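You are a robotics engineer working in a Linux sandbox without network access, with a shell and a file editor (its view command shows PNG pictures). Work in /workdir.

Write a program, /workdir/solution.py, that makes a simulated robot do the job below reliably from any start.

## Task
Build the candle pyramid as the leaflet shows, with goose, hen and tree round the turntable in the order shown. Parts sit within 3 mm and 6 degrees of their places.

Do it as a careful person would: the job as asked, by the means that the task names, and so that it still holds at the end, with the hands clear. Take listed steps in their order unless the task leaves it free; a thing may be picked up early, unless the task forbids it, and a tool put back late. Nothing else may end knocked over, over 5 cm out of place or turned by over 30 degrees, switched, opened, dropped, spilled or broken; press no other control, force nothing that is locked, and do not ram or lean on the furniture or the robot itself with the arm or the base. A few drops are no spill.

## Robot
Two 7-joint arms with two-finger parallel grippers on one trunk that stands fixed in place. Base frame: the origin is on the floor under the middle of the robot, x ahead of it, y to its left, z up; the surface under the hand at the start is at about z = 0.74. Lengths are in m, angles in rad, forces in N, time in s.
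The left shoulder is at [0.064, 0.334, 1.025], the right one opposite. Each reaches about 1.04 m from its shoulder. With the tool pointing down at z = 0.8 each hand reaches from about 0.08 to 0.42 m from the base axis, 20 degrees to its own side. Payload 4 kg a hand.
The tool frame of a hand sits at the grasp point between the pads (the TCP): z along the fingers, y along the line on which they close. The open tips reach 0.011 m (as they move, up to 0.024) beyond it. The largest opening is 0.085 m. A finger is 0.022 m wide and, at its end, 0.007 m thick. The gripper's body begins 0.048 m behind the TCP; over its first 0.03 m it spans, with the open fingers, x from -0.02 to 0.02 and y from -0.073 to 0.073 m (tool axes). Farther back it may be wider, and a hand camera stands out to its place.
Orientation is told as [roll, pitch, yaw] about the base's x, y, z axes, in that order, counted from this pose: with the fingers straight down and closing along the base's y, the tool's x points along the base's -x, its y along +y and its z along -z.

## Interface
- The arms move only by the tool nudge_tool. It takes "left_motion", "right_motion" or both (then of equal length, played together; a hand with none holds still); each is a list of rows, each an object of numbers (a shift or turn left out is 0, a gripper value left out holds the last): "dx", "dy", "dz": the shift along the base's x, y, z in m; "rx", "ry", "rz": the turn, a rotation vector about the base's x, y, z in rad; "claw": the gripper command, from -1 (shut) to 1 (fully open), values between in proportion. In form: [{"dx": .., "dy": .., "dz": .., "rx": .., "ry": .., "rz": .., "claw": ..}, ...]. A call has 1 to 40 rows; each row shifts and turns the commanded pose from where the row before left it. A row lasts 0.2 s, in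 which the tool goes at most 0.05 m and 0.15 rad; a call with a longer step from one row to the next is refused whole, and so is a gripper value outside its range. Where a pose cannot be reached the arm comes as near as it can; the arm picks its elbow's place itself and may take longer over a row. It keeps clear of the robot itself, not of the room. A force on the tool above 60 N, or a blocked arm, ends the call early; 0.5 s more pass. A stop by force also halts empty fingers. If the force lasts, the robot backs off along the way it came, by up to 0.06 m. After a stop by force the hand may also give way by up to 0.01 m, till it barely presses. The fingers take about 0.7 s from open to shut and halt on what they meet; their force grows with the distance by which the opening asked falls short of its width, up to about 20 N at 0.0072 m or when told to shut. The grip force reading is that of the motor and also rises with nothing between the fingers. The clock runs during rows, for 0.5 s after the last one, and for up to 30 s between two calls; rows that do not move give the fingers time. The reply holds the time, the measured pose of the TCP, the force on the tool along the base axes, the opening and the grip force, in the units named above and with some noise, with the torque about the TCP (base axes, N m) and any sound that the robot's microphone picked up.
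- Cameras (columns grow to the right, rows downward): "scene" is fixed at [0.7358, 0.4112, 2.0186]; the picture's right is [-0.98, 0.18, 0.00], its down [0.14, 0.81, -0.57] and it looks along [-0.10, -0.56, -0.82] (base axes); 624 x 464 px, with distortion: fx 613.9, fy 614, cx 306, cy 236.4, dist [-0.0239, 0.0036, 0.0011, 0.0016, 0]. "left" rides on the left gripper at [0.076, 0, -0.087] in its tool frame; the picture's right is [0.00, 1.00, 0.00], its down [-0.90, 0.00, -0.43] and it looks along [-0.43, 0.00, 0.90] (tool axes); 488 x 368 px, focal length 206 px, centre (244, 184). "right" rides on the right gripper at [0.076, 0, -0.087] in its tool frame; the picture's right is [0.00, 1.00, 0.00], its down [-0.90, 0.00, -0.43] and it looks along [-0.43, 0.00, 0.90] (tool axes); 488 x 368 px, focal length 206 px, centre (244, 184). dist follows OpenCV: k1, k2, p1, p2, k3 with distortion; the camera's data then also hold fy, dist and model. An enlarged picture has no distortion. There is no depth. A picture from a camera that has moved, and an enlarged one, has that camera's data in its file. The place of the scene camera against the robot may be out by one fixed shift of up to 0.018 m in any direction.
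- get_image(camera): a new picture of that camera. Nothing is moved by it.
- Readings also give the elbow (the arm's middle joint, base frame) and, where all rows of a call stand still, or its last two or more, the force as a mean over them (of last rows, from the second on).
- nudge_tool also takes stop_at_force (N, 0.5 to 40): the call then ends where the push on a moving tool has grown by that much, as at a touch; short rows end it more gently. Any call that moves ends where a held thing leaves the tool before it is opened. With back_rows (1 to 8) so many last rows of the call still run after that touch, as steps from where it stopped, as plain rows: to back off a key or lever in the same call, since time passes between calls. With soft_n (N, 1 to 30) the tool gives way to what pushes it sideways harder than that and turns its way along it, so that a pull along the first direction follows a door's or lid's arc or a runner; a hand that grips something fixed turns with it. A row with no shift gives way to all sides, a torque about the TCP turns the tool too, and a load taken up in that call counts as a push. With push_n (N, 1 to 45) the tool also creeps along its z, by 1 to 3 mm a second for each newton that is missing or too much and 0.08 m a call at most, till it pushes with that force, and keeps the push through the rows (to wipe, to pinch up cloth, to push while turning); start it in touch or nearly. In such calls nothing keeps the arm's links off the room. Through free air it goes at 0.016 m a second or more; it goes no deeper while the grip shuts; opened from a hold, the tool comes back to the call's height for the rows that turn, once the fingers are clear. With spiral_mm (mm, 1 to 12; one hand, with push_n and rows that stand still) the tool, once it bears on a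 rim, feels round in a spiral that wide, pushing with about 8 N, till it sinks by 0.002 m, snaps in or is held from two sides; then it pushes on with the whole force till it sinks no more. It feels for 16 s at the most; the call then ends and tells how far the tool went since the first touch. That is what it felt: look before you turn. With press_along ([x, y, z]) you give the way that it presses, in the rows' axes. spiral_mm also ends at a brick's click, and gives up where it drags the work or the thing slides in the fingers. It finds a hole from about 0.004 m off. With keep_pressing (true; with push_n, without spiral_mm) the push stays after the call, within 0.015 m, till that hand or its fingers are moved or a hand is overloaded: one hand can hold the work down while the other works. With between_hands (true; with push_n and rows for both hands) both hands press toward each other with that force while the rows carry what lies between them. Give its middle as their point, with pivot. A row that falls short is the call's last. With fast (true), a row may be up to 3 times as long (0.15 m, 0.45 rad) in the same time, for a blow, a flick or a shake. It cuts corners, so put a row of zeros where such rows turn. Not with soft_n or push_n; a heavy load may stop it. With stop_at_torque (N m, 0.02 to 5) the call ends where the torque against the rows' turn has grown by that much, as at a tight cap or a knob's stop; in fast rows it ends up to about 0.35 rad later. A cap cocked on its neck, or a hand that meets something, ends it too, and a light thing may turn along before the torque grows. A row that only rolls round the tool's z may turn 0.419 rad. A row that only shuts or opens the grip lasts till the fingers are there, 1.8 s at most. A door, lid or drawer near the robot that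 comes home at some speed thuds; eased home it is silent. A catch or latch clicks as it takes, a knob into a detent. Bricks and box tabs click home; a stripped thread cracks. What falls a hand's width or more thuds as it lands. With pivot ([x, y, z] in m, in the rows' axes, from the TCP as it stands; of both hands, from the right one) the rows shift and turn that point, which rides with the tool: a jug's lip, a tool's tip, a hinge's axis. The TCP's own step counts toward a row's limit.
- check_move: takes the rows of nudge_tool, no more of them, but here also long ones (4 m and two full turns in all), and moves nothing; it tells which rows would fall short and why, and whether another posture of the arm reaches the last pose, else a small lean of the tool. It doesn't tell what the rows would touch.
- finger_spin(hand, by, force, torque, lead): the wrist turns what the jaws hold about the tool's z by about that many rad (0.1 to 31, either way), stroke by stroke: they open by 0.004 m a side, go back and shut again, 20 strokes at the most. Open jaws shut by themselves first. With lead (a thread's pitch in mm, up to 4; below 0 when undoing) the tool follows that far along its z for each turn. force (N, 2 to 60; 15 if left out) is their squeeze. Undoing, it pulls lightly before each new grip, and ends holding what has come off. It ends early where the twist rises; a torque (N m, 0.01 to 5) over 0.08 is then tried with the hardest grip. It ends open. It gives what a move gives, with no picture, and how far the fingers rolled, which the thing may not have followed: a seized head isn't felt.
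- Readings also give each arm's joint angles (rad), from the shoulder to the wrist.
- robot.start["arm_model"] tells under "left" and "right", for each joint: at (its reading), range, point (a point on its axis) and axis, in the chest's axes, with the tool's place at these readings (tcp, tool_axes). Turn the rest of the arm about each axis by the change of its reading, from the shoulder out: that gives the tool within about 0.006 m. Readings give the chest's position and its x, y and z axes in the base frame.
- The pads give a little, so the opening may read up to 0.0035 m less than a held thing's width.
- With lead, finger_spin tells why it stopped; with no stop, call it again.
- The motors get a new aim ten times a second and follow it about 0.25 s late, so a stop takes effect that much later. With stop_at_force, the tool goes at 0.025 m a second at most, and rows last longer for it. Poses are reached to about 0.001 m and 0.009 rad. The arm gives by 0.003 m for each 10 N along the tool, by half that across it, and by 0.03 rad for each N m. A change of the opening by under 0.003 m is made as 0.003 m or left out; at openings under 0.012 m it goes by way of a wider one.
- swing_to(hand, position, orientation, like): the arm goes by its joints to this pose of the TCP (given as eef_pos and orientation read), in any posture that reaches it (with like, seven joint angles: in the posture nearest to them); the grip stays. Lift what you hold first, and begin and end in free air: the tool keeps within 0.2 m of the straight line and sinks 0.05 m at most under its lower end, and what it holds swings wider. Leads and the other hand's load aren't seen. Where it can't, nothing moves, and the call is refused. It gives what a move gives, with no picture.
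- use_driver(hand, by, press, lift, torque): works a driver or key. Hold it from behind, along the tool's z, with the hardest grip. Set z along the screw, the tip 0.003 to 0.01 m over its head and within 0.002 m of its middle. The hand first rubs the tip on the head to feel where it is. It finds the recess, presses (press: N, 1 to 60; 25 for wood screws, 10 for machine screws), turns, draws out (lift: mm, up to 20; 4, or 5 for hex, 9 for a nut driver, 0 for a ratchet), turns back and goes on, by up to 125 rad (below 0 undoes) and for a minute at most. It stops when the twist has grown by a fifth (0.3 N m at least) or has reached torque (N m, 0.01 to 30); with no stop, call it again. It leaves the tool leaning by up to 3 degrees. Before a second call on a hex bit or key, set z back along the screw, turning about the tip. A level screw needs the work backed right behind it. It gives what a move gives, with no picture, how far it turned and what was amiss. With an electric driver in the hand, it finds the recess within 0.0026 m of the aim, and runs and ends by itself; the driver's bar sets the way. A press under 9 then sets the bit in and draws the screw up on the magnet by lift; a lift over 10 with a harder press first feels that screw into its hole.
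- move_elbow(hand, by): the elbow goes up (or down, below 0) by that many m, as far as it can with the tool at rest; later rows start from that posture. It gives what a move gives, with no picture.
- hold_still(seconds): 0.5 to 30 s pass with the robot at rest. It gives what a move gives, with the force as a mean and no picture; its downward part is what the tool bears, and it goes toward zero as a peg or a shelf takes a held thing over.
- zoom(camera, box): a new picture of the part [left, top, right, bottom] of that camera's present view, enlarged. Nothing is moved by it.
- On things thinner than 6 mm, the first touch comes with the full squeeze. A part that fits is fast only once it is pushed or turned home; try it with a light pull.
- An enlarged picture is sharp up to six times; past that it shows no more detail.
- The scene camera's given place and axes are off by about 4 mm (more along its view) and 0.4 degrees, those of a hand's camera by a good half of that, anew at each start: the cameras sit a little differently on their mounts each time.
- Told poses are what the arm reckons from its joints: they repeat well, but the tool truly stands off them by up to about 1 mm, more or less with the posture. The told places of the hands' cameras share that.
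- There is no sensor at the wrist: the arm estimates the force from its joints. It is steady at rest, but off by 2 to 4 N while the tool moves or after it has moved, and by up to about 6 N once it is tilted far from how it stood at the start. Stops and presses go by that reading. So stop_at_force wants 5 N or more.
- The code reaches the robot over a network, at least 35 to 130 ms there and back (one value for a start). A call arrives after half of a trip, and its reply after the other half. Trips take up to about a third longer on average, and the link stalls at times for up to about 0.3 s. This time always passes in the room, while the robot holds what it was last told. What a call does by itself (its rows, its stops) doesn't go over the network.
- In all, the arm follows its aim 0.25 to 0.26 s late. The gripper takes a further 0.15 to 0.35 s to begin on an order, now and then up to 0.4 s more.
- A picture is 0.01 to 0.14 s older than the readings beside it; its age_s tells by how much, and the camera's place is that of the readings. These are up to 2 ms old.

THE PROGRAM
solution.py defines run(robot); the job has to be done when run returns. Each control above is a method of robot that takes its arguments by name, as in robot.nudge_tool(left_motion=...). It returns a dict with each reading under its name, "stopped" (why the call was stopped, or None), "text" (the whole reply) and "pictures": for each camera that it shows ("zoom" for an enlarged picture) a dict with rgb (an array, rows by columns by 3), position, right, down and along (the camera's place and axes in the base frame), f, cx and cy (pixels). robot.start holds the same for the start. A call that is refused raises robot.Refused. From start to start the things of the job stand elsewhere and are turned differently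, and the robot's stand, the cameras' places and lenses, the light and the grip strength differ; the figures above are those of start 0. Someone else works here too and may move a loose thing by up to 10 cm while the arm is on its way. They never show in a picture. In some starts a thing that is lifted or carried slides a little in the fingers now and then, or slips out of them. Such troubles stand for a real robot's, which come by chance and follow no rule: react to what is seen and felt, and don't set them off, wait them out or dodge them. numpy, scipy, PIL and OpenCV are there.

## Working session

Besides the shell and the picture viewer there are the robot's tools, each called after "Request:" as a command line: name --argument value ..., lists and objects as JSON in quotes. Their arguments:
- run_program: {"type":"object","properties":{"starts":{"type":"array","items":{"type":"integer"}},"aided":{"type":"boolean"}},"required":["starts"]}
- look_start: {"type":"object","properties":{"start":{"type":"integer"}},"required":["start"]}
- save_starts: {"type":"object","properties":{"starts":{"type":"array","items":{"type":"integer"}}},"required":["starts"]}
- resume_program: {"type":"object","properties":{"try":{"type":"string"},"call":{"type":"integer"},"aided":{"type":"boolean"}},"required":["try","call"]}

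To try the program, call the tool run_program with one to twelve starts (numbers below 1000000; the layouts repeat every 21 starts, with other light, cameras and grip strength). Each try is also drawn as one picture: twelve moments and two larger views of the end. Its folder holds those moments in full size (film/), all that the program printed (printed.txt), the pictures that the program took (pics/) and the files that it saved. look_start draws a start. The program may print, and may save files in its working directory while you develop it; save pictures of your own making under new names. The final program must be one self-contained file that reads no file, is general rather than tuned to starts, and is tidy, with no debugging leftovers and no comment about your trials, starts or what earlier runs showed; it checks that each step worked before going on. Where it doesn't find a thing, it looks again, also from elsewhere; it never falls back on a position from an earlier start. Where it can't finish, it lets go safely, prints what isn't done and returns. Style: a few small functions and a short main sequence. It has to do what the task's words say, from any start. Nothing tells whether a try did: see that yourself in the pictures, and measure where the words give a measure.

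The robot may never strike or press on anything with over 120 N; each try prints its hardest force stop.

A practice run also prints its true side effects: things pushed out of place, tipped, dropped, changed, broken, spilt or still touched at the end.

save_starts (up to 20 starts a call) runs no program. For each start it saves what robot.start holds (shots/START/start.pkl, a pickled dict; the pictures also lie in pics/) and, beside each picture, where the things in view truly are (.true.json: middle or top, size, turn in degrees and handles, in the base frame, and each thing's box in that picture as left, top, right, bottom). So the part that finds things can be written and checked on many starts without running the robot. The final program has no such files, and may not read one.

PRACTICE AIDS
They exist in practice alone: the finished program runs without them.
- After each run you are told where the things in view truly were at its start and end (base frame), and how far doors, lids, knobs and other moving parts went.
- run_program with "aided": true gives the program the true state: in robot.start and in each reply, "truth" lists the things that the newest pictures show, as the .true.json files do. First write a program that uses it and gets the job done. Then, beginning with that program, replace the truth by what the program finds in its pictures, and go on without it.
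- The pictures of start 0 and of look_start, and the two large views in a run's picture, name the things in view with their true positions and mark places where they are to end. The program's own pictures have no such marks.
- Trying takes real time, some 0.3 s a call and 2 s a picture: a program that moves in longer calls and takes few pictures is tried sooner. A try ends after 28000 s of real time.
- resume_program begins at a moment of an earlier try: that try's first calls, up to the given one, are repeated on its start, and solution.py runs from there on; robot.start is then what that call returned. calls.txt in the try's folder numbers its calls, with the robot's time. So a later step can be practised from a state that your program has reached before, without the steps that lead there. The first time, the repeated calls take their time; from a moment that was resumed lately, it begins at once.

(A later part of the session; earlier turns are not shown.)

```bash
cd /workdir; cat src/d_view.py src/e_fit.py
```

```text
# ---------------------------------------------------------------- pictures

class Camera:
    """A camera with the correction to its told pose, as far as that is known."""

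    def __init__(self, name, shift, turn):
        self.name, self.fix = name, np.eye(4)
        self.spread = np.repeat([shift, turn], 3)


class View:
    """One picture, with its camera's pose and the robot's own parts that stand in it."""

    def __init__(self, picture, camera, body=None, enlarged=False):
        self.rgb, self.camera, self.body, self.enlarged = picture["rgb"], camera, body, enlarged
        axes = np.array([picture[k] for k in ("right", "down", "along")]).T
        self.told = pose(picture["position"], axes=Rotation.from_matrix(axes).as_matrix())
        self.f, self.centre = picture["f"], np.array([picture["cx"], picture["cy"]]) - PIXEL_ORIGIN
        self.size = np.array(self.rgb.shape[1::-1])
        self.slip, self.votes = np.eye(4), None

    @property
    def T(self):
        return self.slip @ self.told @ self.camera.fix

    def project(self, points):
        T = self.T
        local = (points - T[:3, 3]) @ T[:3, :3]
        depth = np.maximum(local[..., 2], 1e-3)
        return local[..., :2] / depth[..., None] * self.f + self.centre, depth

    def shows(self, pixels, border=2):
        return ((pixels > border) & (pixels < self.size - 1 - border)).all(-1)

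    def smooth(self, sigma):
        """Log colour, blurred by about sigma pixels."""
        return blurred(self, max(0, round(2 * np.log2(sigma / 0.8))))


@functools.lru_cache(60)
def blurred(view, level):
    return np.log(cv2.GaussianBlur(view.rgb.astype(np.float32), (0, 0), 0.8 * 2 ** (level / 2)) + 90)


def sample(image, pixels):
    flat = np.asarray(pixels, np.float32).reshape(-1, 2)
    padded = np.zeros(((len(flat) + 511) // 512 * 512, 2), np.float32)
    padded[:len(flat)] = flat
    values = cv2.remap(image, padded.reshape(-1, 512, 2), None, cv2.INTER_LINEAR, borderMode=cv2.BORDER_REPLICATE)
    return values.reshape((-1,) + image.shape[2:])[:len(flat)].reshape(pixels.shape[:-1] + image.shape[2:])


def in_sight(eye, points, things, body):
    """Which points can be seen from the eye, past these things and the robot's hands and links."""
    hands, middles, radii = body
    reach, rays = norm(points - eye), unit(points - eye)
    shapes = [(t.shape, t.T) for t in things] + hands
    bounds = np.array([np.r_[T[:3, :3] @ shape.middle + T[:3, 3], shape.radius] for shape, T in shapes])
    middles, radii = np.vstack([bounds[:, :3], middles]) - eye, np.r_[bounds[:, 3], radii]
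    along = np.clip(rays @ middles.T, 0, reach[:, None])
    crossed = (middles ** 2).sum(1) - 2 * along * (rays @ middles.T) + along ** 2 < radii ** 2
    outside = norm(middles) > radii + 0.01
    seen = ~(crossed & outside)[:, len(shapes):].any(1)
    for (shape, T), near in zip(shapes, crossed.T):
        if (near := near & seen).any():
            back = inv(T)
            seen[near] = ~shape.hides(apply(back, points[near]), apply(back, eye[None])[0])
    return seen


def contour(thing, view, others=(), count=300):
    """Visible points and directions of a thing's outline and sharp edges, in its own frame."""
    edges = thing.shape.edges
    to_eye = unit(apply(inv(thing.T), view.T[None, :3, 3]) - edges[:, :3])
    left, right = (edges[:, 6:9] * to_eye).sum(1), (edges[:, 9:12] * to_eye).sum(1)
    edges = edges[((left > 0) != (right > 0)) | ((edges[:, 12] > 0) & (np.maximum(left, right) > 0.1))]
    edges = edges[view.shows(view.project(apply(thing.T, edges[:, :3]))[0], 3)]
    if len(edges):
        length = np.cumsum(edges[:, 13])
        edges = edges[np.unique(np.searchsorted(length, np.linspace(0, length[-1], 2 * count, endpoint=False)))]
        edges = edges[in_sight(view.T[:3, 3], apply(thing.T, edges[:, :3]), dict.fromkeys([thing, *others]), view.body)]
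    return edges[:, :6]


def edge_normals(view, points, directions):
    """Pixels of edge points, the edges' normals in the picture and the pixels' change per metre."""
    pixels, depth = view.project(points)
    run = unit(view.project(points + MM * directions)[0] - pixels)
    normals = np.stack([-run[..., 1], run[..., 0]], -1)
    lean = -(normals * (pixels - view.centre)).sum(-1, keepdims=True)
    return pixels, normals, np.concatenate([normals * view.f, lean], -1) / depth[..., None] @ view.T[:3, :3].T


def find_edges(view, pixels, normals, reach):
    """Offsets and strengths of the three best colour edges within reach pixels along each normal."""
    step = max(0.7, reach / 12)
    offsets = np.arange(-14, 15) * step
    run = normals[:, ::-1] * [1, -1]
    line = pixels[:, None] + offsets[:, None] * normals[:, None]
    profile = sum(sample(view.smooth(step), line + k * step * run[:, None]) for k in (-3, -1.5, 0, 1.5, 3)) / 5
    change = profile[:, 2:] - profile[:, :-2]
    slope = np.hypot(change.mean(2), 2 * change.std(2))
    before, here, after = slope[:, :-2], slope[:, 1:-1], slope[:, 2:]
    peaks = np.where((here >= before) & (here > after) & (here > EDGE_FLOOR), here, 0)
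    where = offsets[2:-2] + step * (before - after) / (2 * np.minimum(before - 2 * here + after, -1e-9))
    best = np.argsort(-peaks / (1 + (offsets[2:-2] / reach) ** 2), 1)[:, :3]
    return np.take_along_axis(where, best, 1), np.take_along_axis(peaks, best, 1)


# ---------------------------------------------------------------- fitting shapes to pictures

class Thing:
    """A thing in the room and what is believed of its pose."""

    def __init__(self, kind, T, seat=None):
        self.kind, self.shape, self.T = kind, SHAPES[kind], np.array(T)
        self.match, self.mismatch, self.score = 0.0, 0.0, 0.0
        self.seat, self.failures, self.cramped = seat, 0, None


def twist_rows(points, pull, origin):
    return np.c_[pull, np.cross(points - origin, pull)]


def fit(things, views, spreads, others=(), reach=4 * MM, calibrate=False):
    """Move the things till their edges lie on the pictures' edges, and return the poses' standard errors.

    A spread tells how far a pose may be out (three shifts, three turns, base axes). Where several
    views are given each may slip a little, and with calibrate their cameras are corrected too.
    """
    cameras = list(dict.fromkeys(v.camera for v in views)) if calibrate else []
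    slipping = views if len(views) > 1 else []
    items = list(things) + cameras + slipping
    column = {id(item): slice(6 * k, 6 * k + 6) for k, item in enumerate(items)}
    slips = [VIEW_SLIP * (0.4 if calibrate else 1)] * len(slipping)
    prior = np.concatenate(list(spreads) + [c.spread for c in cameras] + slips) ** -2.0
    total, information = np.zeros(len(prior)), np.diag(prior)
    for view in views:
        view.slip = np.eye(4)
    for stage in np.geomspace(reach, 0.7 * MM, 2 + max(1, int(2 * np.log2(reach / MM)))):
        rows, offsets, strengths, scales = [], [], [], []
        for thing, view in itertools.product(things, views):
            edges = contour(thing, view, list(things) + list(others), 150 if stage > 1.5 * MM else 300)
            if len(edges) < 5:
                continue
            points = apply(thing.T, edges[:, :3])
            pixels, normals, pull = edge_normals(view, points, edges[:, 3:] @ thing.T[:3, :3].T)
            span = max(3.0, stage * np.median(norm(pull)))
            J, eye = np.zeros((len(points), len(prior))), view.T
            J[:, column[id(thing)]] = twist_rows(points, pull, thing.T[:3, 3])
            if slipping:
                J[:, column[id(view)]] = -twist_rows(points, pull, eye[:3, 3])
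            if calibrate:
                J[:, column[id(view.camera)]] = -twist_rows(points, pull, eye[:3, 3]) @ np.kron(np.eye(2), eye[:3, :3])
            offset, strength = find_edges(view, pixels, normals, span)
            rows.append(J), offsets.append(offset), strengths.append(strength), scales.append(np.full(len(J), span))
        if not rows:
            break
        J, offsets, strengths, scales = map(np.concatenate, (rows, offsets, strengths, scales))
        step, information = robust_step(J, offsets, strengths, scales, prior, total)
        total += step
        for thing in things:
            thing.T = moved(thing.T, step[column[id(thing)]])
        for view in slipping:
            view.slip = moved(view.T, step[column[id(view)]]) @ inv(view.T) @ view.slip
        for camera in cameras:
            camera.fix = camera.fix @ moved(np.eye(4), step[column[id(camera)]])
    for thing in things:
        thing.match, thing.mismatch = match(thing, views, list(things) + list(others))
    for view in views:
        view.slip = np.eye(4)
    return np.sqrt(np.diag(np.linalg.inv(information)))[:6 * len(things)].reshape(-1, 6)


def robust_step(J, offsets, strengths, scales, prior, total):
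    """Least squares in which each point follows its likeliest edge and strays count for little."""
    step = np.zeros(len(prior))
    trust = strengths / (strengths + 3 * EDGE_FLOOR)
    for width in (0.6, 0.5, 0.4, 0.3, 0.25, 0.2):
        errors = (offsets - (J @ step)[:, None]) / (width * scales[:, None])
        weights = trust / (1 + errors ** 2) ** 2
        pick = np.arange(len(J)), weights.argmax(1)
        weight = weights[pick] / (2 * width * scales) ** 2
        information = (J.T * weight) @ J + np.diag(prior)
        step = np.linalg.solve(information, J.T @ (weight * offsets[pick]) - prior * total)
    return step, information


def match(thing, views, others=(), slack=0.35 * MM):
    """The shares of a thing's visible edges that the pictures bear out and belie; both are low if few are seen."""
    hits = [np.zeros(0, bool)]
    for view in views:
        edges = contour(thing, view, others)
        if len(edges):
            pixels, normals, pull = edge_normals(view, apply(thing.T, edges[:, :3]), edges[:, 3:] @ thing.T[:3, :3].T)
            span = max(1.0, slack * np.median(norm(pull)))
            offsets, strengths = find_edges(view, pixels, normals, 3 * span)
            hits.append(((abs(offsets) < span) & (strengths > 1.5 * EDGE_FLOOR)).any(1))
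    hits = np.concatenate(hits)
    return hits.sum() / (len(hits) + 12), (~hits).sum() / (len(hits) + 12)
```

```bash
cd /workdir; cat src/f_find.py
```

```text
# ---------------------------------------------------------------- finding things

# Which way is up, in a part's own frame, when it lies at rest. Whatever is not listed stands flat.
BIRD_RESTS = (Z, Z, Y, -Y, (1, 0, 0.15), (-0.6, 0, -0.1))
RESTS = {"turntable": (Z, (0.31, 0, 0.95), (0.95, 0, -0.33)), "yoke": (Z,), "column": (X, Z), "candle": (X, Z),
         "hub": (Z, Z, X, (0.67, 0, -0.74)), "tree": (Z, X), "goose": BIRD_RESTS, "hen": BIRD_RESTS,
         "vane": ((0, -0.91, 0.42), (0.14, -0.99, 0.06), (-0.19, -0.6, 0.78), (-0.08, 0.53, -0.85), (0, 0.9, -0.3),
                  (0.25, -0.4, 0.88))}
TELLING = {"turntable": RED, "yoke": RED, "hub": RED, "hen": RED, "goose": GREEN, "tree": GREEN, "candle": YELLOW}
# A point (mm) and an axis about which half a turn leaves a thing looking much the same.
LOOKALIKES = {"rack": (20 * X, Z), "goose": (Z, Z), "hen": (Z, Z), "vane": (5 * Z, X), "column": (65 * Z, X),
              "candle": (37 * Z, X)}
WAYS = polar(np.sqrt(1 - np.linspace(-1, 1, 150) ** 2), 137.5 * np.arange(150), np.linspace(-1, 1, 150))
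FLAT = np.array([5 * MM, 5 * MM, 0.3 * MM, 0.1 * DEG, 0.1 * DEG, 8 * DEG])
FREE = np.repeat([5 * MM, 8 * DEG], 3)


def colour_maps(rgb):
    """How much each pixel looks like wood, red, green, yellow, white and the bare table (0 to 1)."""
    level = np.log(cv2.GaussianBlur(rgb.astype(np.float32), (0, 0), 0.9) + 8)
    u, v, light = level[..., 0] - level[..., 1], level[..., 1] - level[..., 2], level[..., 1]
    soft = lambda *margins: np.clip(0.5 + np.min(margins, 0) / 0.08, 0, 1)
    glaring = soft(2 * (light - 5.52), v + 0.05, 3 * (0.015 - u))
    return np.stack([np.maximum(soft(v - 1.3 * u - 0.025, v - 0.14, u + 0.1, light - 3.6), 0.8 * glaring),
                     soft((u - v - 0.24) / 2),
                     soft(-u - 0.16, v - 0.08),
                     soft(v - 0.55 - 0.4 * u, v - 1.3 * u - 0.2, u + 0.1, (light - 4.3) / 3),
                     soft(0.12 - abs(u), 0.27 - abs(v), v - 1.3 * u + 0.04, (light - 4.45) / 3),
                     soft(1.3 * u + 0.03 - v, v - 0.3 * u + 0.04, light - 3.3)], -1)


def shadow(view, shapes, balls=(), margin=1):
    """The pixels that these shapes (each with its pose) and balls cover."""
    mask = np.zeros(view.rgb.shape[:2], np.uint8)
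    for shape, T in shapes:
        pixel, depth = view.project(apply(T, shape.middle[None])[0])
        for solid in shape.solids if depth < 2 * shape.radius or view.shows(pixel, -2 * shape.radius * view.f / depth) else ():
            pixels, depth = view.project(apply(T, solid.corners))
            if depth.min() > 0.008:
                cv2.fillConvexPoly(mask, cv2.convexHull(np.round(pixels).astype(np.int32)), 1)
    for middle, radius in balls:
        pixel, depth = view.project(middle)
        if depth > radius + 0.02:
            cv2.circle(mask, np.round(pixel).astype(int).tolist(), int(1.1 * radius * view.f / depth), 1, -1)
    return cv2.dilate(mask, np.ones((2 * margin + 1,) * 2, np.uint8)) > 0


def votes_of(view, things, table):
    """Each pixel's vote on each colour: 100 for, -100 against, -1 on or behind what is known, 0 if it cannot tell."""
    if view.votes is None:
        maps, (hands, *balls) = colour_maps(view.rgb), view.body
        doubt = 0.6 * maps[..., :BARE].max(-1, keepdims=True) * (1 - maps)
        view.votes = np.round(50 * (2 * maps - 1 + doubt)).astype(np.int8) * 2 | 1
        view.votes[shadow(view, hands, zip(*balls), 4)] = 0
    votes = view.votes.copy()
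    votes[shadow(view, [(t.shape, t.T) for t in things]) & (votes[..., 0] != 0)] = -1
    votes[(votes > 0) & table.missed(view)[..., None]] = -1
    return np.pad(votes, ((1, 1), (1, 1), (0, 0)))


@functools.cache
def probes_of(kind, count=120):
    """Points on a kind's skin and in the air round it: places, colours and their weights as seen from each of WAYS."""
    shape = SHAPES[kind]
    skin = shape.skin[(shape.skin[:, 6] != OTHER) & (shape.skin[:, 5] > -0.9) | (kind == "vane")]
    chance = np.bincount(skin[:, 7].astype(int))[skin[:, 7].astype(int)] ** -0.3
    inner = skin[CHANCE.choice(len(skin), count, p=chance / chance.sum())]
    offset = 2.5 * MM + 0.04 * shape.radius
    air = CHANCE.choice(skin, 8000)[:, :3] + 2 * offset * unit(CHANCE.normal(size=(8000, 3)))
    far, nearest = cKDTree(shape.skin[:, :3]).query(air)
    outer, out = shape.skin[nearest], unit(air - shape.skin[nearest, :3])
    outer[:, :3] += offset * out
    outer = outer[(far > offset) & ~shape.contains(air) & (outer[:, 6] != OTHER) & (out[:, 2] > -0.9)][:count]
    seen = [np.maximum(inner[:, 3:6] @ way, 0) * ~shape.hides(inner[:, :3] + 0.3 * MM * inner[:, 3:6], way) for way in WAYS]
    beside = [~shape.hides(outer[:, :3] + unit(outer[:, :3] - way), way) for way in WAYS]
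    return [(p[:, :3], p[:, 6].astype(np.int32), np.float32(w)) for p, w in ((inner, seen), (outer, beside))]


class Table:
    """The table's top: its height and, once it has been seen, its outline."""

    def __init__(self):
        self.height, self.sides = TABLE, np.array([[0, 0, -9.0]])

    def margin(self, points):
        """How far points lie inside the outline."""
        return -(points[..., :2] @ self.sides[:, :2].T + self.sides[:, 2]).max(-1)

    def missed(self, view):
        """The pixels that look past the table's edge."""
        pixels = grid(*[np.linspace(0, size - 1, 60) for size in view.size[::-1]])[:, ::-1]
        rays = np.c_[(pixels - view.centre) / view.f, np.ones(len(pixels))] @ view.T[:3, :3].T
        ground = view.T[:3, 3] + rays * (view.T[2, 3] - self.height) / np.maximum(-rays[:, 2:], 1e-3)
        return cv2.resize(self.margin(ground).reshape(60, 60), view.size.tolist()) < 0

    def cells(self, centre, radius, step, heights):
        span = np.arange(-radius, radius, step)
        cells = grid(span, span, heights) + [*centre[:2], self.height]
        return cells[(norm(cells[:, :2] - centre[:2]) < radius) & (self.margin(cells) > -0.01)]

    def trace(self, evidence, centre):
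        """Take as the outline the rectangle round this place that holds most bare top and least else."""
        span, centre, best = np.arange(-90, 91), np.r_[centre[:2], self.height], -np.inf
        cells = grid(span, span, [0])
        bare = np.float32(evidence.at(centre + 0.01 * cells, BARE) - 0.22).reshape(181, 181)
        for turn in yawed(np.arange(0, 180, 2) * DEG):
            worth, ends = sample(bare, apply(turn, cells)[:, 1::-1] + 90).reshape(181, 181), [[60, 120]]
            for _ in range(4):
                worth = worth.T
                sums = np.cumsum(worth[:, slice(*ends[-1])].sum(1))
                ends.append([sums[:80].argmin(), 100 + sums[100:].argmax()])
            if (total := np.diff(sums[ends[-1]])[0]) > best:
                best, corners = total, apply(turn, grid(span[ends[-1]], span[ends[-2]], [0]))
        self.sides = ConvexHull((centre + 0.01 * corners)[:, :2]).equations


class Evidence:
    """What some pictures tell by their colours, apart from the things that are known already."""

    def __init__(self, views, things, table):
        self.views, self.things, self.table = views, things, table
        self.votes = [votes_of(view, things, table) for view in views]
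        self.ground = np.full((800, 800), table.height)
        for thing in things:
            if thing.kind in ("base", "stand", "rack"):
                points = apply(thing.T, thing.shape.skin[:, :3])
                np.maximum.at(self.ground, self.under(points), points[:, 2] - MM)

    @staticmethod
    def under(points):
        cells = (points[..., :2] / (4 * MM) + 400).astype(int).clip(0, 799)
        return cells[..., 0], cells[..., 1]

    def lift(self, kind, poses):
        """How far a kind in each of these poses hovers over the table and the holders."""
        hull = SHAPES[kind].hull
        points = apply(poses, np.vstack([hull[::len(hull) // 40 + 1], probes_of(kind)[0][0][:30]]))
        return (points[..., 2] - self.ground[self.under(points)]).min(1)

    def read(self, k, poses, points, colours):
        """The votes of one view on points, with their colours, that ride with each of these poses."""
        view, votes = self.views[k], self.votes[k]
        lens = np.array([[view.f, 0, view.centre[0] + 1.5], [0, view.f, view.centre[1] + 1.5], [0, 0, 1]])
        rows = (lens @ inv(view.T)[:3] @ poses).astype(np.float32).transpose(1, 0, 2)
        x, y, depth = rows @ np.c_[points, np.ones(len(points))].T.astype(np.float32)
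        scale = 1 / np.maximum(depth, np.float32(MM))
        x, y = ((v * scale).clip(0, size + 1).astype(np.int32) for v, size in zip((x, y), view.size.tolist()))
        return votes.ravel().take((y * votes.shape[1] + x) * votes.shape[2] + colours) * np.float32(0.01)

    def at(self, points, colour, least=-1):
        """The pictures' mean vote on a colour at these points; weak where few of them can tell."""
        votes = np.vstack([self.read(k, np.eye(4)[None], points, colour) for k in range(len(self.views))])
        return np.maximum(votes, least).sum(0) / ((votes != 0).sum(0) + 0.3 * len(self.views) ** 0.5)

    def score(self, kind, poses, count=None):
        """How well each pose of a kind fills out a patch of its colours, with none to spare (1 at best)."""
        sums = np.zeros((2, 2, len(poses)))
        middles = poses[:, :3, :3] @ SHAPES[kind].middle + poses[:, :3, 3]
        for k, view in enumerate(self.views):
            i = np.nonzero(view.shows(view.project(middles)[0], -20))[0]
            ways = (np.einsum("ij,ijk->ik", view.T[:3, 3] - middles[i], poses[i, :3, :3]) @ WAYS.T).argmax(1)
            for outer, (points, colours, weights) in enumerate(probes_of(kind) if len(i) else ()):
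                votes = self.read(k, poses[i], points[:count], colours[:count])
                weights = weights[ways, :count] * (votes != 0)
                sums[outer][:, i] += (weights * (np.maximum(votes, 0) if outer else votes)).mean(1), weights.mean(1)
        inside, outside = sums[:, 0] / (sums[:, 1] + [[0.06 * len(self.views) ** 0.5], [0.01]])
        return inside - 0.7 * outside


def guesses(kind, evidence, centre, radius, count=20000):
    """Random poses at rest or leaning, each with a point of its most telling colour where that colour is seen."""
    skin, colour, loose = SHAPES[kind].skin, TELLING.get(kind, WOOD), kind in RESTS
    step = max(4 * MM, radius / 110)
    cells = evidence.table.cells(centre, radius, step, np.arange(0.005, 0.055, 0.012))
    chance = evidence.at(cells, colour, 0) ** 4 + 1e-12
    cells = cells[CHANCE.choice(len(cells), count, p=chance / chance.sum())]
    ups = CHANCE.choice(unit(RESTS.get(kind, [Z])), count)
    ups = unit(ups + loose * CHANCE.normal(size=ups.shape) * CHANCE.choice([0.02, 0.1, 0.25], (count, 1)))
    poses = yawed(CHANCE.uniform(0, 2 * np.pi, count)) @ pose(turn=unit(np.cross(ups, Z)) * np.arccos(ups[:, 2:]))
    marks = CHANCE.choice(skin[skin[:, 6] == colour, :3], count)
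    poses = pose(cells + CHANCE.uniform(-step, step, cells.shape) / 2) @ poses @ pose(-marks)
    lift = evidence.lift(kind, poses)
    poses[:, 2, 3] -= np.where(CHANCE.random(count) < 0.3, np.minimum(lift, 0), lift)
    poses[:, 2, 3] = poses[:, 2, 3] if loose else evidence.table.height
    return poses


def distinct(kind, poses, scores, count, apart):
    """The best poses that lie at least so far apart."""
    marks, kept = apply(poses, probes_of(kind)[0][0][:25]), []
    for i in np.argsort(-scores)[:40 * count]:
        if len(kept) < count and all(norm(marks[i][:, None] - marks[k]).min(1).mean() > apart for k in kept):
            kept.append(i)
    return poses[kept]


def climb(kind, evidence, poses):
    """Let each pose climb to the best score near it by random steps; returns poses and scores."""
    middle, every, loose = SHAPES[kind].skin[:, :3].mean(0), np.arange(len(poses)), kind in RESTS
    freedom = np.repeat([1, 1 / SHAPES[kind].radius], 3) * (1 if loose else np.array([1, 1, 0, 0, 0, 1]))
    for size in np.geomspace(8 * MM, 1 * MM, 11):
        steps = CHANCE.normal(size=(len(poses), 30, 6)) * size * freedom * (CHANCE.random((len(poses), 30, 6)) < 0.6)
        steps[:, 0] = 0
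        tries = moved((poses @ pose(middle))[:, None], steps) @ pose(-middle)
        tries[:, -6:] = poses[:, None] @ yawed(CHANCE.uniform(0, 2 * np.pi, (len(poses), 6)))
        tries = tries.reshape(-1, 4, 4)
        lift = evidence.lift(kind, tries) * loose
        tries[:, 2, 3] -= np.minimum(lift, 0)
        scores = (evidence.score(kind, tries) - 2 * np.clip(lift, 0, 0.03)).reshape(len(poses), -1)
        poses = tries.reshape(len(poses), -1, 4, 4)[every, scores.argmax(1)]
    return poses, scores.max(1)


def edge_votes(view, poses, edges, blur=1.1):
    """How much of a change of colour lies along these edges of a thing in each of its poses."""
    pixels, normals, _ = edge_normals(view, apply(poses, edges[:, :3]), edges[:, 3:6] @ poses[:, :3, :3].transpose(0, 2, 1))
    sides = [sample(view.smooth(blur), pixels + 1.3 * k * blur * normals) for k in (1, -1)]
    change = norm(sides[0] - sides[1])
    return (change / (change + 0.1) * view.shows(pixels)).sum(1)


def shake(thing, views, others, spread):
    """Try random steps of about this spread, then smaller ones, for the pose whose edges lie best on the pictures'."""
    middle = pose(thing.shape.skin[:, :3].mean(0))
    for size in (1, 0.7, 0.5, 0.3):
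        outlines = [(view, contour(thing, view, others, 35)) for view in views]
        for _ in range(4):
            steps = CHANCE.normal(size=(100, 6)) * size * spread * (CHANCE.random((100, 6)) < 0.6)
            poses = np.vstack([[thing.T], moved(thing.T @ middle, steps) @ inv(middle)])
            votes = sum(edge_votes(view, poses, edges, max(1, 2 * MM * size * view.f / view.project(thing.T[:3, 3])[1]))
                        for view, edges in outlines if len(edges))
            thing.T = poses[np.argmax(votes)]


def best_spin(thing, views):
    """Turn a round thing about its z till the rims of its holes lie on edges in the pictures."""
    poses = thing.T @ yawed(np.arange(-60, 60, 2) * DEG)
    above = [view for view in views if (view.T[:3, 3] - thing.T[:3, 3]) @ thing.T[:3, 2] > 0]
    if above:
        thing.T = poses[sum(edge_votes(view, poses, thing.shape.rims) for view in above).argmax()]


def views_of(thing, views, count=5):
    """The views that show a thing best, no two of them from the same place."""
    points, chosen = apply(thing.T, probes_of(thing.kind)[0][0][:30]), {}
    for view in views:
        pixels, depth = view.project(points)
        shown = points[view.shows(pixels)]
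        if len(shown) > 10:
            worth = in_sight(view.T[:3, 3], shown, [], view.body).sum() * min(view.f / depth.mean(), 1500) ** 0.5
            place = tuple(view.told[:3, 3].round(2))
            chosen[place] = max(chosen.get(place, (0, None)), (worth, view), key=lambda c: c[0])
    return [view for worth, view in sorted(chosen.values(), key=lambda c: -c[0])[:count] if worth]


def judge(kind, poses, evidence):
    """Fit a thing to the edges from each of these poses; returns the one that the pictures bear out best."""
    best, spread = None, FREE if kind in RESTS else FLAT
    for T in poses:
        thing = Thing(kind, T)
        views = views_of(thing, evidence.views)
        shake(thing, views, evidence.things, spread * np.repeat([0.8, min(1.5, 0.05 / thing.shape.radius)], 3))
        fit([thing], views, [spread], evidence.things, 3 * MM)
        if kind in ("base", "turntable", "hub"):
            best_spin(thing, views)
            fit([thing], views, [spread], evidence.things, 3 * MM)
        thing.score = thing.match + 0.5 * evidence.score(kind, thing.T[None])[0]
        if not best or thing.score > best.score:
            best = thing
        if best.match > 0.85:
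            break
    return best


def find(kind, evidence, centre, radius):
    """The likeliest thing of a kind within radius of a place, apart from the known things."""
    poses = guesses(kind, evidence, centre, radius)
    poses = poses[np.argsort(-evidence.score(kind, poses, 40))[:2000]]
    poses, scores = climb(kind, evidence, distinct(kind, poses, evidence.score(kind, poses), 24, 3 * MM))
    good = scores > scores.max() - 0.15
    thing = judge(kind, distinct(kind, poses[good], scores[good], 6, 2 * MM), evidence)
    if kind in LOOKALIKES:
        middle, axis = LOOKALIKES[kind]
        flipped = judge(kind, [thing.T @ pose(middle * MM, np.pi * axis) @ pose(-middle * MM)], evidence)
        thing = max(thing, flipped, key=lambda t: t.score)
    return thing


def find_leaflet(evidence, centre):
    """The leaflet, by its foot: a white strip that faces the robot with bare table before and beside it."""
    span, step, centre = np.arange(-70, 71), 0.008, np.r_[centre[:2], evidence.table.height]
    white = (evidence.at(grid(span, span, [0]) * step + centre, WHITE)
             - evidence.at(grid(span, span, [0]) * step + centre, BARE)).reshape(len(span), -1)
    strip = grid((0.008, 0.03), np.linspace(-0.2, 0.2, 11), [0])
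    bare = np.vstack([strip * [-1, 1, 1], grid((0.005, 0.02, 0.035), (-0.225, -0.245, 0.225, 0.245), [0])])
    places, best = grid(span[30:-30], span[30:-30], [0]), (-np.inf, None)
    for turn in yawed(np.arctan2(centre[1], centre[0]) + np.arange(-75, 76, 2) * DEG):
        cells = [np.round(places[:, None] + apply(turn, p) / step).astype(int).clip(-70, 70) + 70 for p in (strip, bare)]
        inside, outside = (white[c[..., 0], c[..., 1]].mean(1) for c in cells)
        k = (inside - outside).argmax()
        best = max(best, (inside[k] - outside[k], pose(places[k] * step + centre) @ turn), key=lambda b: b[0])
    leaflet = Thing("leaflet", best[1])
    fit([leaflet], evidence.views, [FLAT * [1, 1, 1, 1, 1, 0.2]], evidence.things, 10 * MM)
    return leaflet
```

```bash
cd /workdir; cat dev/runner.py; echo ------; cat dev/lib.py; echo ------; cat dev/f1.py; echo -----; cat dev/bench.py; echo ----; cat dev/b3.py; echo; cat dev/n.py; cat dev/ed.py
```

```text
import os
os.environ['OPENBLAS_NUM_THREADS']='1'
exec(open('/workdir/dev/lib.py').read())
import traceback
class Enough(Exception): pass
class CappedRig(DevRig):
    def note(s,*a):
        DevRig.note(s,*a)
        s.troubles=getattr(s,'troubles',0)+(a[0]=='trouble')
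        if s.troubles>=MAX_TROUBLES or time.time()-s.w0>60*MAX_MINUTES: s.troubles=-99;s.w0=time.time();raise Enough
MAX_TROUBLES,MAX_MINUTES=6,65
def run(robot):
    rig=CappedRig(Rec(robot));rig.w0=time.time()
    try:
        survey(rig);rig.note('surveyed',missing(rig))
        build(rig);rig.note('end',undone(rig))
        print('undone',undone(rig))
    except Enough: print('cut short; undone',undone(rig))
    except Exception: traceback.print_exc(file=sys.stdout)
    finally: rig.dump()
------
"""dev loader: exec all src files into the caller's namespace"""
import glob,sys,pickle,time
sys.path.insert(0,'/workdir')
from tools import load,truth,save,montage
for _f in sorted(glob.glob('/workdir/src/*.py')): exec(compile(open(_f).read(),_f,'exec'))
np.set_printoptions(precision=4,suppress=True,linewidth=170)
KIND={'pyramid base':'base','turned column':'column','pyramid candle':'candle','pyramid turntable':'turntable','wooden goose':'goose','wooden hen':'hen','wooden apple tree':'tree','pyramid yoke':'yoke','vane hub':'hub','pyramid vane':'vane'}
def rough_things(tr):
    out=[]
    for t in tr:
        k=KIND[t['name']];sh=SHAPES[k];T=pose(t['centre'],Z*t['yaw']*DEG)
        mid=sh.middle*[0,0,1] if k in('goose','hen') else sh.middle
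        out.append(Thing(k,T@pose(-mid)))
    return out
class Rec:
    """wraps the robot: records calls and zoom pictures"""
    def __init__(s,robot): s.r=robot;s.start=robot.start;s.Refused=robot.Refused;s.log=[];s.tag='';s.last=robot.start
    def __getattr__(s,n):
        def f(**k):
            t0=time.time()
            try: r=getattr(s.r,n)(**k)
            except s.r.Refused as e: s.log.append((n,k,{'refused':str(e)},s.tag,0));raise
            s.log.append((n,k,r,s.tag,time.time()-t0))
            if 'clock' in r and 'left_eef_pos' in r: s.last=r
            return r
        return f
    def dump(s): pickle.dump((s.start,s.log),open('log.pkl','wb'))
def fmt(x):
    if isinstance(x,Thing): return f'{x.kind}({x.match:.2f})'
    if isinstance(x,np.ndarray) and x.shape==(6,): return '['+' '.join(f'{v:.1f}' for v in x[:3]*1000)+' | '+' '.join(f'{v:.1f}' for v in x[3:]/DEG)+']'
    if isinstance(x,(float,np.floating)): return f'{x:.4g}'
    if isinstance(x,list) and x and isinstance(x[0],View): return 'v'+','.join(str(getattr(v,'n','?')) for v in x)
    if isinstance(x,list): return '['+' '.join(map(fmt,x))+']'
    return str(x)
class DevRig(Rig):
    """prints notes, numbers the views and keeps the believed world at each note"""
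    def __init__(s,robot): Rig.__init__(s,robot);s.nv=0;s.notes=[];s.out=open('notes.txt','w');s.t0=time.process_time()
    def snap(s,*a,**k):
        v=Rig.snap(s,*a,**k);v.n=s.nv;s.nv+=1;return v
    def note(s,*a):
        r=s.robot;line=f"{len(getattr(r,'log',()))} t={getattr(r,'last',{}).get('clock',0):.0f} c={time.process_time()-s.t0:.0f} "+' '.join(map(fmt,a));s.out.write(line+'\n');s.out.flush()
        vs=next((x for x in a if isinstance(x,list) and x and isinstance(x[0],View)),[])
        s.notes.append(dict(line=line,clock=getattr(r,'last',{}).get('clock',0),seats=[t.seat and (s.things.index(t.seat.anchor),t.seat.local) for t in s.things],hands=[(a.held and s.things.index(a.held),a.grip,a.width,a.aim) for a in s.arms],views=[v.n for v in vs],things=[(t.kind,t.T.copy()) for t in s.things],focus=[s.things.index(x) for x in a if isinstance(x,Thing) and x in s.things],table=(s.table.height,s.table.sides),fix={c.name:c.fix for c in [x.camera for x in s.arms]+[s.scene]}))
    def dump(s): s.robot.dump();pickle.dump(s.notes,open('notes.pkl','wb'))
def E(x,y,z,*a): return pose((x,y,z),axes=Rotation.from_euler('xyz',a or (0,0,0),degrees=True).as_matrix())
def world2():
    W=[('base',E(.7006,.1316,.74,0,0,-90)),('turntable',E(.5522,.5329,.7406,-18.07,-9.02,46.9)@pose(3*MM*Z)),('yoke',E(.7999,.4666,.7473,-3.78,-6.54,-124.75)),
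     ('goose',E(.5462,.1027,.74,0,0,131.3)),('hen',E(.534,.045,.74,0,0,37.7)),('tree',E(.6065,-.3096,.74)),('hub',E(.6005,-.4068,.74,0,0,78.7)),
     ('stand',E(.6391,.3448,.74)),('rack',E(.7002,-.1952,.74)),('block',E(.5991,.5226,.74,0,0,3.7)),('tripod',E(.7837,.3712,.74,0,0,32.2)),('leaflet',E(.9415,.088,.74))]
    W+=[('column',E(.6697,y,.7546)) for y in(.2897,.3447,.4)]+[('candle',E(.6092,y,.7537)) for y in(.29,.345,.4)]
    W+=[('vane',E(.7005,y,.7736,-3.2,0,0)) for y in(-.0576,-.1126,-.2226)]+[('vane',E(.8982,-.0398,.7521,-64.6,0,-100.8)),('vane',E(.6104,-.1311,.752,-64,0,50.8)),('vane',E(.5281,-.1701,.752,-64,0,79.4))]
    return [Thing(k,T) for k,T in W]

class Fake:
    """kinematics only"""
    class Refused(Exception): pass
    def __init__(s,start): s.start=start;s.arms={k:Arm(start,k) for k in('left','right')};s.clock=0
    def reply(s):
        r={'stopped':None,'clock':s.clock}
        for k,a in s.arms.items():
            r.update({k+'_eef_pos':a.T[:3,3],k+'_orientation':Rotation.from_matrix(a.T[:3,:3]@TOOL_DOWN).as_euler('xyz'),k+'_joint angles':a.q,k+'_gripper_width':a.opening,k+'_force':np.zeros(3),k+'_finger_force':0})
        return r
    def swing_to(s,hand,position,orientation,like):
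        a=s.arms[hand];s.clock+=.7+abs(a.q-like).max()/.34;a.q=np.array(like);a.T=a.forward(a.q[None])[0][0];return s.reply()
    def nudge_tool(s,**k):
        for h,a in s.arms.items():
            for row in k.get(h+'_motion',()):
                a.T=moved(a.T,np.array([row.get(n,0) for n in('dx','dy','dz','rx','ry','rz')],float));q,ok=a.follow(a.q,a.T[None]);a.q=q[0];s.clock+=.2
                if not ok[0]: print('   !! unreachable row',h,a.q.round(2))
                if 'claw' in row: a.opening=(row['claw']+1)/2*.085;s.clock+=.8
        s.clock+=.6;return s.reply()
    def zoom(s,camera,box):
        p=dict(s.start['pictures'][camera]);p['rgb']=np.zeros((8,8,3),np.uint8);s.clock+=.15
        return {'pictures':{'zoom':p},'stopped':None}

def restore(rig,note):
    rig.things=[Thing(k,T) for k,T in note['things']]
    for t,s in zip(rig.things,note['seats']):
        if s: t.seat=Seat(t.kind,rig.things[s[0]],np.zeros(3));t.seat.local=s[1];rig.part=t
    for a,(h,grip,width,aim) in zip(rig.arms,note['hands']):
        a.held,a.grip,a.width,a.aim=(rig.things[h] if h else None),grip,width,aim
    for c in [a.camera for a in rig.arms]+[rig.scene]: c.fix=note['fix'][c.name]
    rig.table.height,rig.table.sides=note.get('table',(rig.things[0].T[2,3] if rig.things else TABLE,rig.table.sides))
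------
"""dry run on saved worlds: python3 dev/f1.py "[0,1]" """
exec(open('/workdir/dev/lib2.py').read())
import traceback
def locate(rig,thing,views): return True
def follow_spin(*a): pass
def measure(rig,thing,seat): return seat.error(thing.T)
Rig.pictures=lambda *a: []
_slide=Rig.slide
def slide(s,arm,*g,opening=None,**k):
    if opening==0: opening=s.want
    return _slide(s,arm,*g,opening=opening,**k)
Rig.slide=slide
_close=close_on
def close_on(rig,arm,thing,width,tool): rig.want=width;return _close(rig,arm,thing,width,tool)
for s in eval(sys.argv[1]):
    rig=fake_rig(s);out=[];T0=time.time();plans=[]
    rig.note=lambda *a: plans.append(a) if a[0]=='plan' else None
    t0=time.time();H=[t for t in rig.things if t.kind in STEPS and hemmed_in(rig,t)];out.append(f'hemmed {[t.kind for t in H]} {time.time()-t0:.0f}s')
    for t in H:
        try:
            a=fetch(rig,[t])
            if not a: raise Trouble('cannot fetch')
            a();set_down(rig,rig.holder());out.append(f'->{t.T[:2,3].round(2)}')
        except Trouble as e:
            out.append(f'**{e}**')
            for a in rig.arms: a.held=None
    for n in range(150):
        todo=[k for k in undone(rig) if any(not t.seat for t in all_of(rig,k))]
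        if not todo: break
        kind=todo[0];t0=time.time();plans.clear()
        try:
            action=plan(rig,kind)
            if not action: raise Trouble('no plan')
            name=action.func.__name__;p=plans[-1] if plans else (0,0,0,'-');t1=time.time()-t0
            action()
            if name not in('put','pick') or p[2]>(6.5 if kind=='vane' else 2.5) or time.time()-t0>8: out.append(f"{kind[:4]}:{name[:4]}{p[3][0]}({p[2]:.1f}"+(f",{p[6]:.0f}d" if name=='spin' else '')+(f",w{p[5][-1]*1000:.0f}" if kind=='vane' and name=='pick' else '')+(f",{t1:.0f}s+{time.time()-t0-t1:.0f}" if time.time()-t0>8 else '')+')')
        except Trouble as e:
            out.append(f'**{kind} FAIL {e} {time.time()-t0:.0f}s**')
            t=next((a.held for a in rig.arms if a.held),None) or next(t for t in all_of(rig,kind) if not t.seat)
            for a in rig.arms: a.held=None
            st=free_seats(rig,kind)[0];t.T=st.poses()[0];t.seat=st
    print(s,f'cpu {time.time()-T0:.0f} sim {rig.robot.clock:.0f}',' '.join(out),flush=True)
-----
"""measure events of the logged runs: events(run,start) yields (rig,thing,seat,views,note); rig holds the beliefs before the event"""
exec(open('/workdir/dev/logs.py').read())
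def events(run,start,calls=None,kinds=None):
    V,_,st=logviews(run,start);st,log=readlog(run,start);N=pickle.load(open(rundir(run,start)+'/notes.pkl','rb'))
    for i,n in enumerate(N):
        w=n['line'].split();call=int(w[0])
        if w[3]!='measure' or calls and call not in calls or kinds and w[4].split('(')[0] not in kinds: continue
        before=[m for m in N[:i] if int(m['line'].split()[0])<call][-1]
        if len(before['things'])!=len(n['things']): continue
        rig=DevRig(Fake(st));rig.note=lambda *a:None;restore(rig,before)
        after=N[i+1];kind=w[4].split('(')[0]
        r=[r for _,_,r,_,_ in log[:call] if 'left_eef_pos' in r][-1]
        for a,h in zip(rig.arms,n['hands']):
            if not h[0]: a.held=None
            a.read(r)
        views=[V[k] for k in n['views']]
        for v in views: v.camera={c.name:c for c in [a.camera for a in rig.arms]+[rig.scene]}[v.camera.name]
        if 'error' not in after['line']: continue
        j=after['focus'][0];thing=rig.things[j];thing.seat=None
        seat=min(free_seats(rig,kind),key=lambda s:norm(s.error(thing.T)[:3]))
        if not rig.holder() and n['seats'][j]: thing.T=seat.rest(thing.T)
        old=seat.error(inv(inv(seat.anchor.T))@inv(after['things'][rig.things.index(seat.anchor)][1])@after['things'][j][1])
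        rig.pictures=lambda *a:views
        yield rig,thing,seat,views,call,old
----
"""all measure events, old against new"""
exec(open('/workdir/dev/bench.py').read())
for run,start in eval(sys.argv[1]):
    M={};t0=time.time()
    for rig,thing,seat,views,call,old in events(run,start):
        L=[];rig.note=lambda *a:L.append(a)
        try: e=measure(rig,thing,seat)
        except Trouble as t: print(run,start,call,t);continue
        a,b=L[-2][1:3];M.setdefault(a.kind,[]).append((a.match,b.match))
        if a.match<.55 or b.match<.5 or norm((e-old)[:3])>1.5*MM or norm((e-old)[3:])>3*DEG: print(run,start,call,'held' if rig.holder() else 'free',fmt(old),fmt(e),fmt([a,b]),len(views))
    print(run,start,'%.0fs'%(time.time()-t0),' '.join(f'{k[:4]} {np.mean(v,0)[0]:.2f}/{np.mean(v,0)[1]:.2f}' for k,v in M.items()),flush=True)

"""compact notes: python3 dev/n.py run start [from_call [to_call]] ; with a range the full lines"""
import sys,glob,re
d=glob.glob(f'/workdir/runs/{int(sys.argv[1]):03d}_start{sys.argv[2]}')[0]
L=[l.split(' ',3) for l in open(d+'/notes.txt')]
if len(sys.argv)>3:
    a=int(sys.argv[3]);b=int(sys.argv[4]) if len(sys.argv)>4 else 1e9
    for n,t,c,x in L:
        if a<=int(n)<=b and not x.startswith(('riders','error')): print(n,x.rstrip()[:140])
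    sys.exit()
out=[];line='';last=None
for i,(n,t,c,x) in enumerate(L):
    w=x.split();k=w[0]
    if k=='plan' and w[3]=='any' and i+1<len(L) and L[i+1][0]==n: continue
    if k=='plan':
        if w[1]!=last or 'placed' in line or len(line)>170:
            out.append(line);line=f'{n} {t} {c} {w[1]}:';last=w[1]
        line+=f' P{w[3][0]}{float(w[2]):.1f}'+('' if w[3]=='any' else 'x'*(x.split('[')[1].split(']')[0].strip().count(' ')>0))+(f'@{float(w[-1]):.0f}' if float(w[-1]) else '')
    elif k=='locate':
        m=float(re.search(r'\((.*?)\)',x)[1]);v=[float(z) for z in re.search(r'\[(.*?)\]',x)[1].replace('|','').split()]
        s=sum(z*z for z in v[:3])**.5
        line+=f' {m*10:.0f}'+(f'(!{s:.0f})' if s>3 else '') if m>.45 else f' LOW{m:.2f}(!{s:.0f})'
    elif k=='closed': line+=' grip'+('' if w[1]=='None' else 'STOP')
    elif k=='down': line+=' down'+('STOP' if w[1]=='True' else '')
    elif k=='refused': line+=' r'
    elif k=='spun': line+=f' spun{float(w[2]):.0f}'
    elif k=='error':
        if i+1==len(L) or L[i+1][3].split()[0] in('plan','review','doubted','riders','end') and L[i+1][3].split()[0]!='riders': line+=' '+x[x.index('['):].strip()
    elif k in('trouble','review','surveyed','end','doubted','base','calib') or k=='found' and (i>60 or float(re.search(r'\((.*?)\)',x)[1])<.6):
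        out.append(line);line='';last=None;out.append(f'{n} {t} {c} {x.strip()[:130]}')
out.append(line);print('\n'.join(l for l in out if l))
import glob
def sub(f,a,b,n=1):
    f=f if '/' in f else glob.glob(f'/workdir/src/{f}*.py')[0]
    s=open(f).read(); assert s.count(a)>=1,(f,a); open(f,'w').write(s.replace(a,b,n))
```

```bash
cd /workdir; cat src/c_shapes.py; sed -n 1,45p src/a_math.py
```

```text
# ---------------------------------------------------------------- the kit (z up, origin under the middle)

THIRDS = (90, 210, 330)
SIXTHS = range(0, 360, 60)
SOCKET_CIRCLE, CUP_CIRCLE, RING_CIRCLE, HOLE_CIRCLE = 74, 94, 34, 21
BLADE_ROLL = 32


def rounded(radius, top, bevel):
    a = np.arange(0, 91, 30) * DEG
    return list(zip(radius - bevel + bevel * np.cos(a), top - bevel + bevel * np.sin(a)))


def square_rim(half, z, at):
    return np.array([[-half, -half, z], [half, -half, z], [half, half, z], [-half, half, z]]) + at


def base_shape():
    solids = lathe([(118, 0), (118, 8.5)], sides=64, spacing=4)
    solids += lathe([(116.7, 12.8), (116.7, 18.3)], RED, sides=64, spacing=4)
    solids += lathe([(114, 17.3)] + rounded(114, 30, 2), sides=64, spacing=4) + lathe([(13, 30), (13, 46)], OTHER)
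    rims = [round_rim(5.8, 46)]
    for a in THIRDS:
        socket, cup = polar(SOCKET_CIRCLE, a), polar(CUP_CIRCLE, a + 180)
        solids += lathe([(12, 30), (12, 43.8)], RED, socket)
        solids += lathe([(17, 30), (17, 31), (10.7, 31), (10.7, 48)], OTHER, cup)
        rims += [round_rim(6.7, 43.8, socket), round_rim(8.4, 48, cup)]
    return Shape(solids, rims)


def turntable_shape():
    solids = lathe([(2.7, 0), (4, 1.3), (4, 16)]) + lathe([(52, 16), (52, 22)], sides=48)
    solids += lathe([(4, 22), (4, 162.7), (2.7, 164)])
    rings = polar(RING_CIRCLE, THIRDS)
    for ring in rings:
        solids += lathe([(14.7, 22), (14.7, 26)], RED, ring)
    return Shape(solids, [round_rim(11.6, 26, ring) for ring in rings])


def column_shape():
    return Shape(lathe([(3.7, 0), (5, 1.4), (5, 12), (9.5, 12), (9.5, 17), (6.3, 22), (8.2, 27.5), (6.1, 36), (7.2, 50),
                        (7.7, 64), (7.4, 80), (6.4, 96), (8.2, 102), (6.3, 107), (9.5, 112), (9.5, 117.5), (5, 117.5),
                        (5, 129.6), (3.7, 131)]))


def yoke_shape():
    solids, holes = lathe([(16.2, 0), (16.2, 12)], RED), [(6.8, (0, 0, 0))]
    for a in THIRDS:
        solids += lathe([(14.9, 0), (14.9, 12)], RED, polar(SOCKET_CIRCLE, a))
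        solids += block((0, SOCKET_CIRCLE), (-9, 9), (-0.1, 12.1), RED, 1.5, yawed(a * DEG))
        holes.append((7.1, polar(SOCKET_CIRCLE, a)))
    return Shape(solids, [round_rim(r, z, at, way) for r, at in holes for z, way in ((12, 1), (0, -1))])


def hub_shape():
    solids = lathe([(12, 0), (12, 6)]) + lathe([(31, 6)] + rounded(31, 28.1, 1), sides=48)
    solids += lathe([(7.9, 28.1), (7, 32.1), (7.9, 37), (7.9, 47.1), (2, 54)], RED)
    return Shape(solids, [rim(apply(yawed(k * DEG), square_rim(4.2, 28.1, X * HOLE_CIRCLE))) for k in SIXTHS])


def vane_shape():
    outline = [(27.9, 7.9), (93, 22.8), (98.5, 20.9), (102.8, 12.4), (106, 3)]
    blade = np.array([(x, k * y, j * 1.27) for x, y in outline for k in (1, -1) for j in (1, -1)])
    return Shape(block((-4.3, 37.7), (-5.1, 5.1), (0, 10.5), bevel=1, spacing=1.5)
                 + block((-3.9, 3.9), (-3.9, 3.9), (-19, 1), bevel=0.5, spacing=1.5)
                 + [Solid(apply(pose(5 * Z, X * BLADE_ROLL * DEG), blade), spacing=2)])


def foot(stem, top):
    return lathe([(11, 0.6), (11, 5.9)], GREEN) + lathe([(stem, 5.9), (stem, top)], OTHER)


def bird_shape(colour, girth, head, tail, tail_colour):
    solids = foot(2.4, 14) + egg((-1, 0, 21), (14.1,) + girth, colour) + egg((9.4, 0, head), (4.2,) * 3, colour)
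    solids += taper((6.9, 0, 25.4), (9.4, 0, head), (4.3, 2.6), colour)
    solids += taper((-10, 0, 23.2), (-15.8, 0, tail), (6.2, 0.8), tail_colour)
    solids += taper((12.4, 0, head), (16.5, 0, head - 0.6), (2, 0.7), OTHER)
    return Shape(solids)


def stand_shape():
    solids = block((-55, 55), (-80, 80), (0, 13.7), bevel=2, spacing=4)
    for at in grid((-30, 30), (-55, 0, 55), [0]):
        solids += lathe([(12, 13.7), (12, 27)], at=at)
    return Shape(solids)


def rack_shape():
    solids = block((-20, 60), (-160, 160), (0, 11.7), bevel=2, spacing=4)
    solids += block((31.5, 38.5), (-160, 160), (11.7, 33), bevel=1, spacing=3)
    pitches = np.arange(-2.5, 3) * 55
    for y in pitches:
        solids += block((-8.4, 8.4), (y - 8.4, y + 8.4), (11.7, 31.8), bevel=0.5)
    return Shape(solids, [rim(square_rim(4.2, 31.8, y * Y)) for y in pitches])


def tripod_shape():
    solids = []
    for a in THIRDS:
        solids += lathe([(12, 0), (12, 14)], at=polar(SOCKET_CIRCLE, a))
        solids += block((0, SOCKET_CIRCLE), (-6, 6), (0, 4), place=yawed(a * DEG))
    return Shape(solids)


SHAPES = {
    "base": base_shape(), "turntable": turntable_shape(), "column": column_shape(), "yoke": yoke_shape(),
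    "hub": hub_shape(), "vane": vane_shape(), "stand": stand_shape(), "rack": rack_shape(), "tripod": tripod_shape(),
    "candle": Shape(lathe([(6, 0), (7, 1), (7, 71), (3.4, 75)], YELLOW)),
    "goose": bird_shape(WHITE, (9.9, 8.2), 46, 27.7, WHITE),
    "hen": bird_shape(RED, (8.4, 8.7), 33.8, 29.5, OTHER),
    "tree": Shape(foot(2.7, 25) + egg((0, 0, 37), (13.4, 13.4, 13.6), GREEN)),
    "block": Shape(block((-40, 40), (-40, 40), (0, 16), bevel=2, spacing=4) + lathe([(16, 16), (16, 32)]),
                   [round_rim(5, 32)]),
    "leaflet": Shape([Solid([(x, y, z) for x, z in ((0, 0), (-3, 5), (150, 264), (155, 262), (195, 0))
                             for y in (-210, 210)], WHITE, 8)]),
}
import functools
import itertools
import types

import cv2
import numpy as np
from scipy.sparse.csgraph import dijkstra
from scipy.spatial import ConvexHull, cKDTree
from scipy.spatial.transform import Rotation

MM, DEG = 1e-3, np.pi / 180
X, Y, Z = np.eye(3)
CHANCE = np.random.default_rng(0)

TABLE = 0.74                                        # rough height of the table's top
PIXEL_ORIGIN = 0.5                                  # told centres count from the first pixel's corner
EDGE_FLOOR = 0.012                                  # weakest step of log colour that counts as an edge
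SURE = 0.6                                          # share of a thing's edges that must be seen to believe in it
DOUBT = 0.36                                        # share under which a thing is not where it was thought to be
VIEW_SLIP = np.repeat([1 * MM, 0.1 * DEG], 3)       # how far a camera's pose may be out from view to view
HEADROOM = 0.24                                     # height kept over the table while things on it are unknown
TRAVEL_ROOM = 0.02                                  # room kept round the arm and its load on the way
GRIP_ROOM = 2.2 * MM                                # room kept round the fingers as they take or leave a part
GRIP_PLAY = 10 * MM                                 # how much wider than a part the fingers come at it
STAND_OFF = 0.055                                   # how far back from a part the hand stops to look
HOVER = 0.022                                       # how far over its seat's mouth a part is first held
SHUT = 1.2 * MM                                     # fingers that close further than this hold nothing
PASS_COST = 2.5                                     # what passing a part from hand to hand counts for in a plan
SPIN_COST = 0.8                                     # what spinning the turntable or the hub first counts for
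PATIENCE = 40                                       # actions without progress before giving up; setbacks count thrice
ARMS_ROOM = 0.05                                    # room that an idle arm leaves for the working one
HANDS_ROOM = 6 * MM                                 # room kept between the two hands


# ---------------------------------------------------------------- rigid motions

def norm(v):
    return np.linalg.norm(v, axis=-1)


def unit(v):
    return np.asarray(v, float) / np.maximum(norm(v), 1e-12)[..., None]


def pose(at=(0, 0, 0), turn=(0, 0, 0), axes=None):
```

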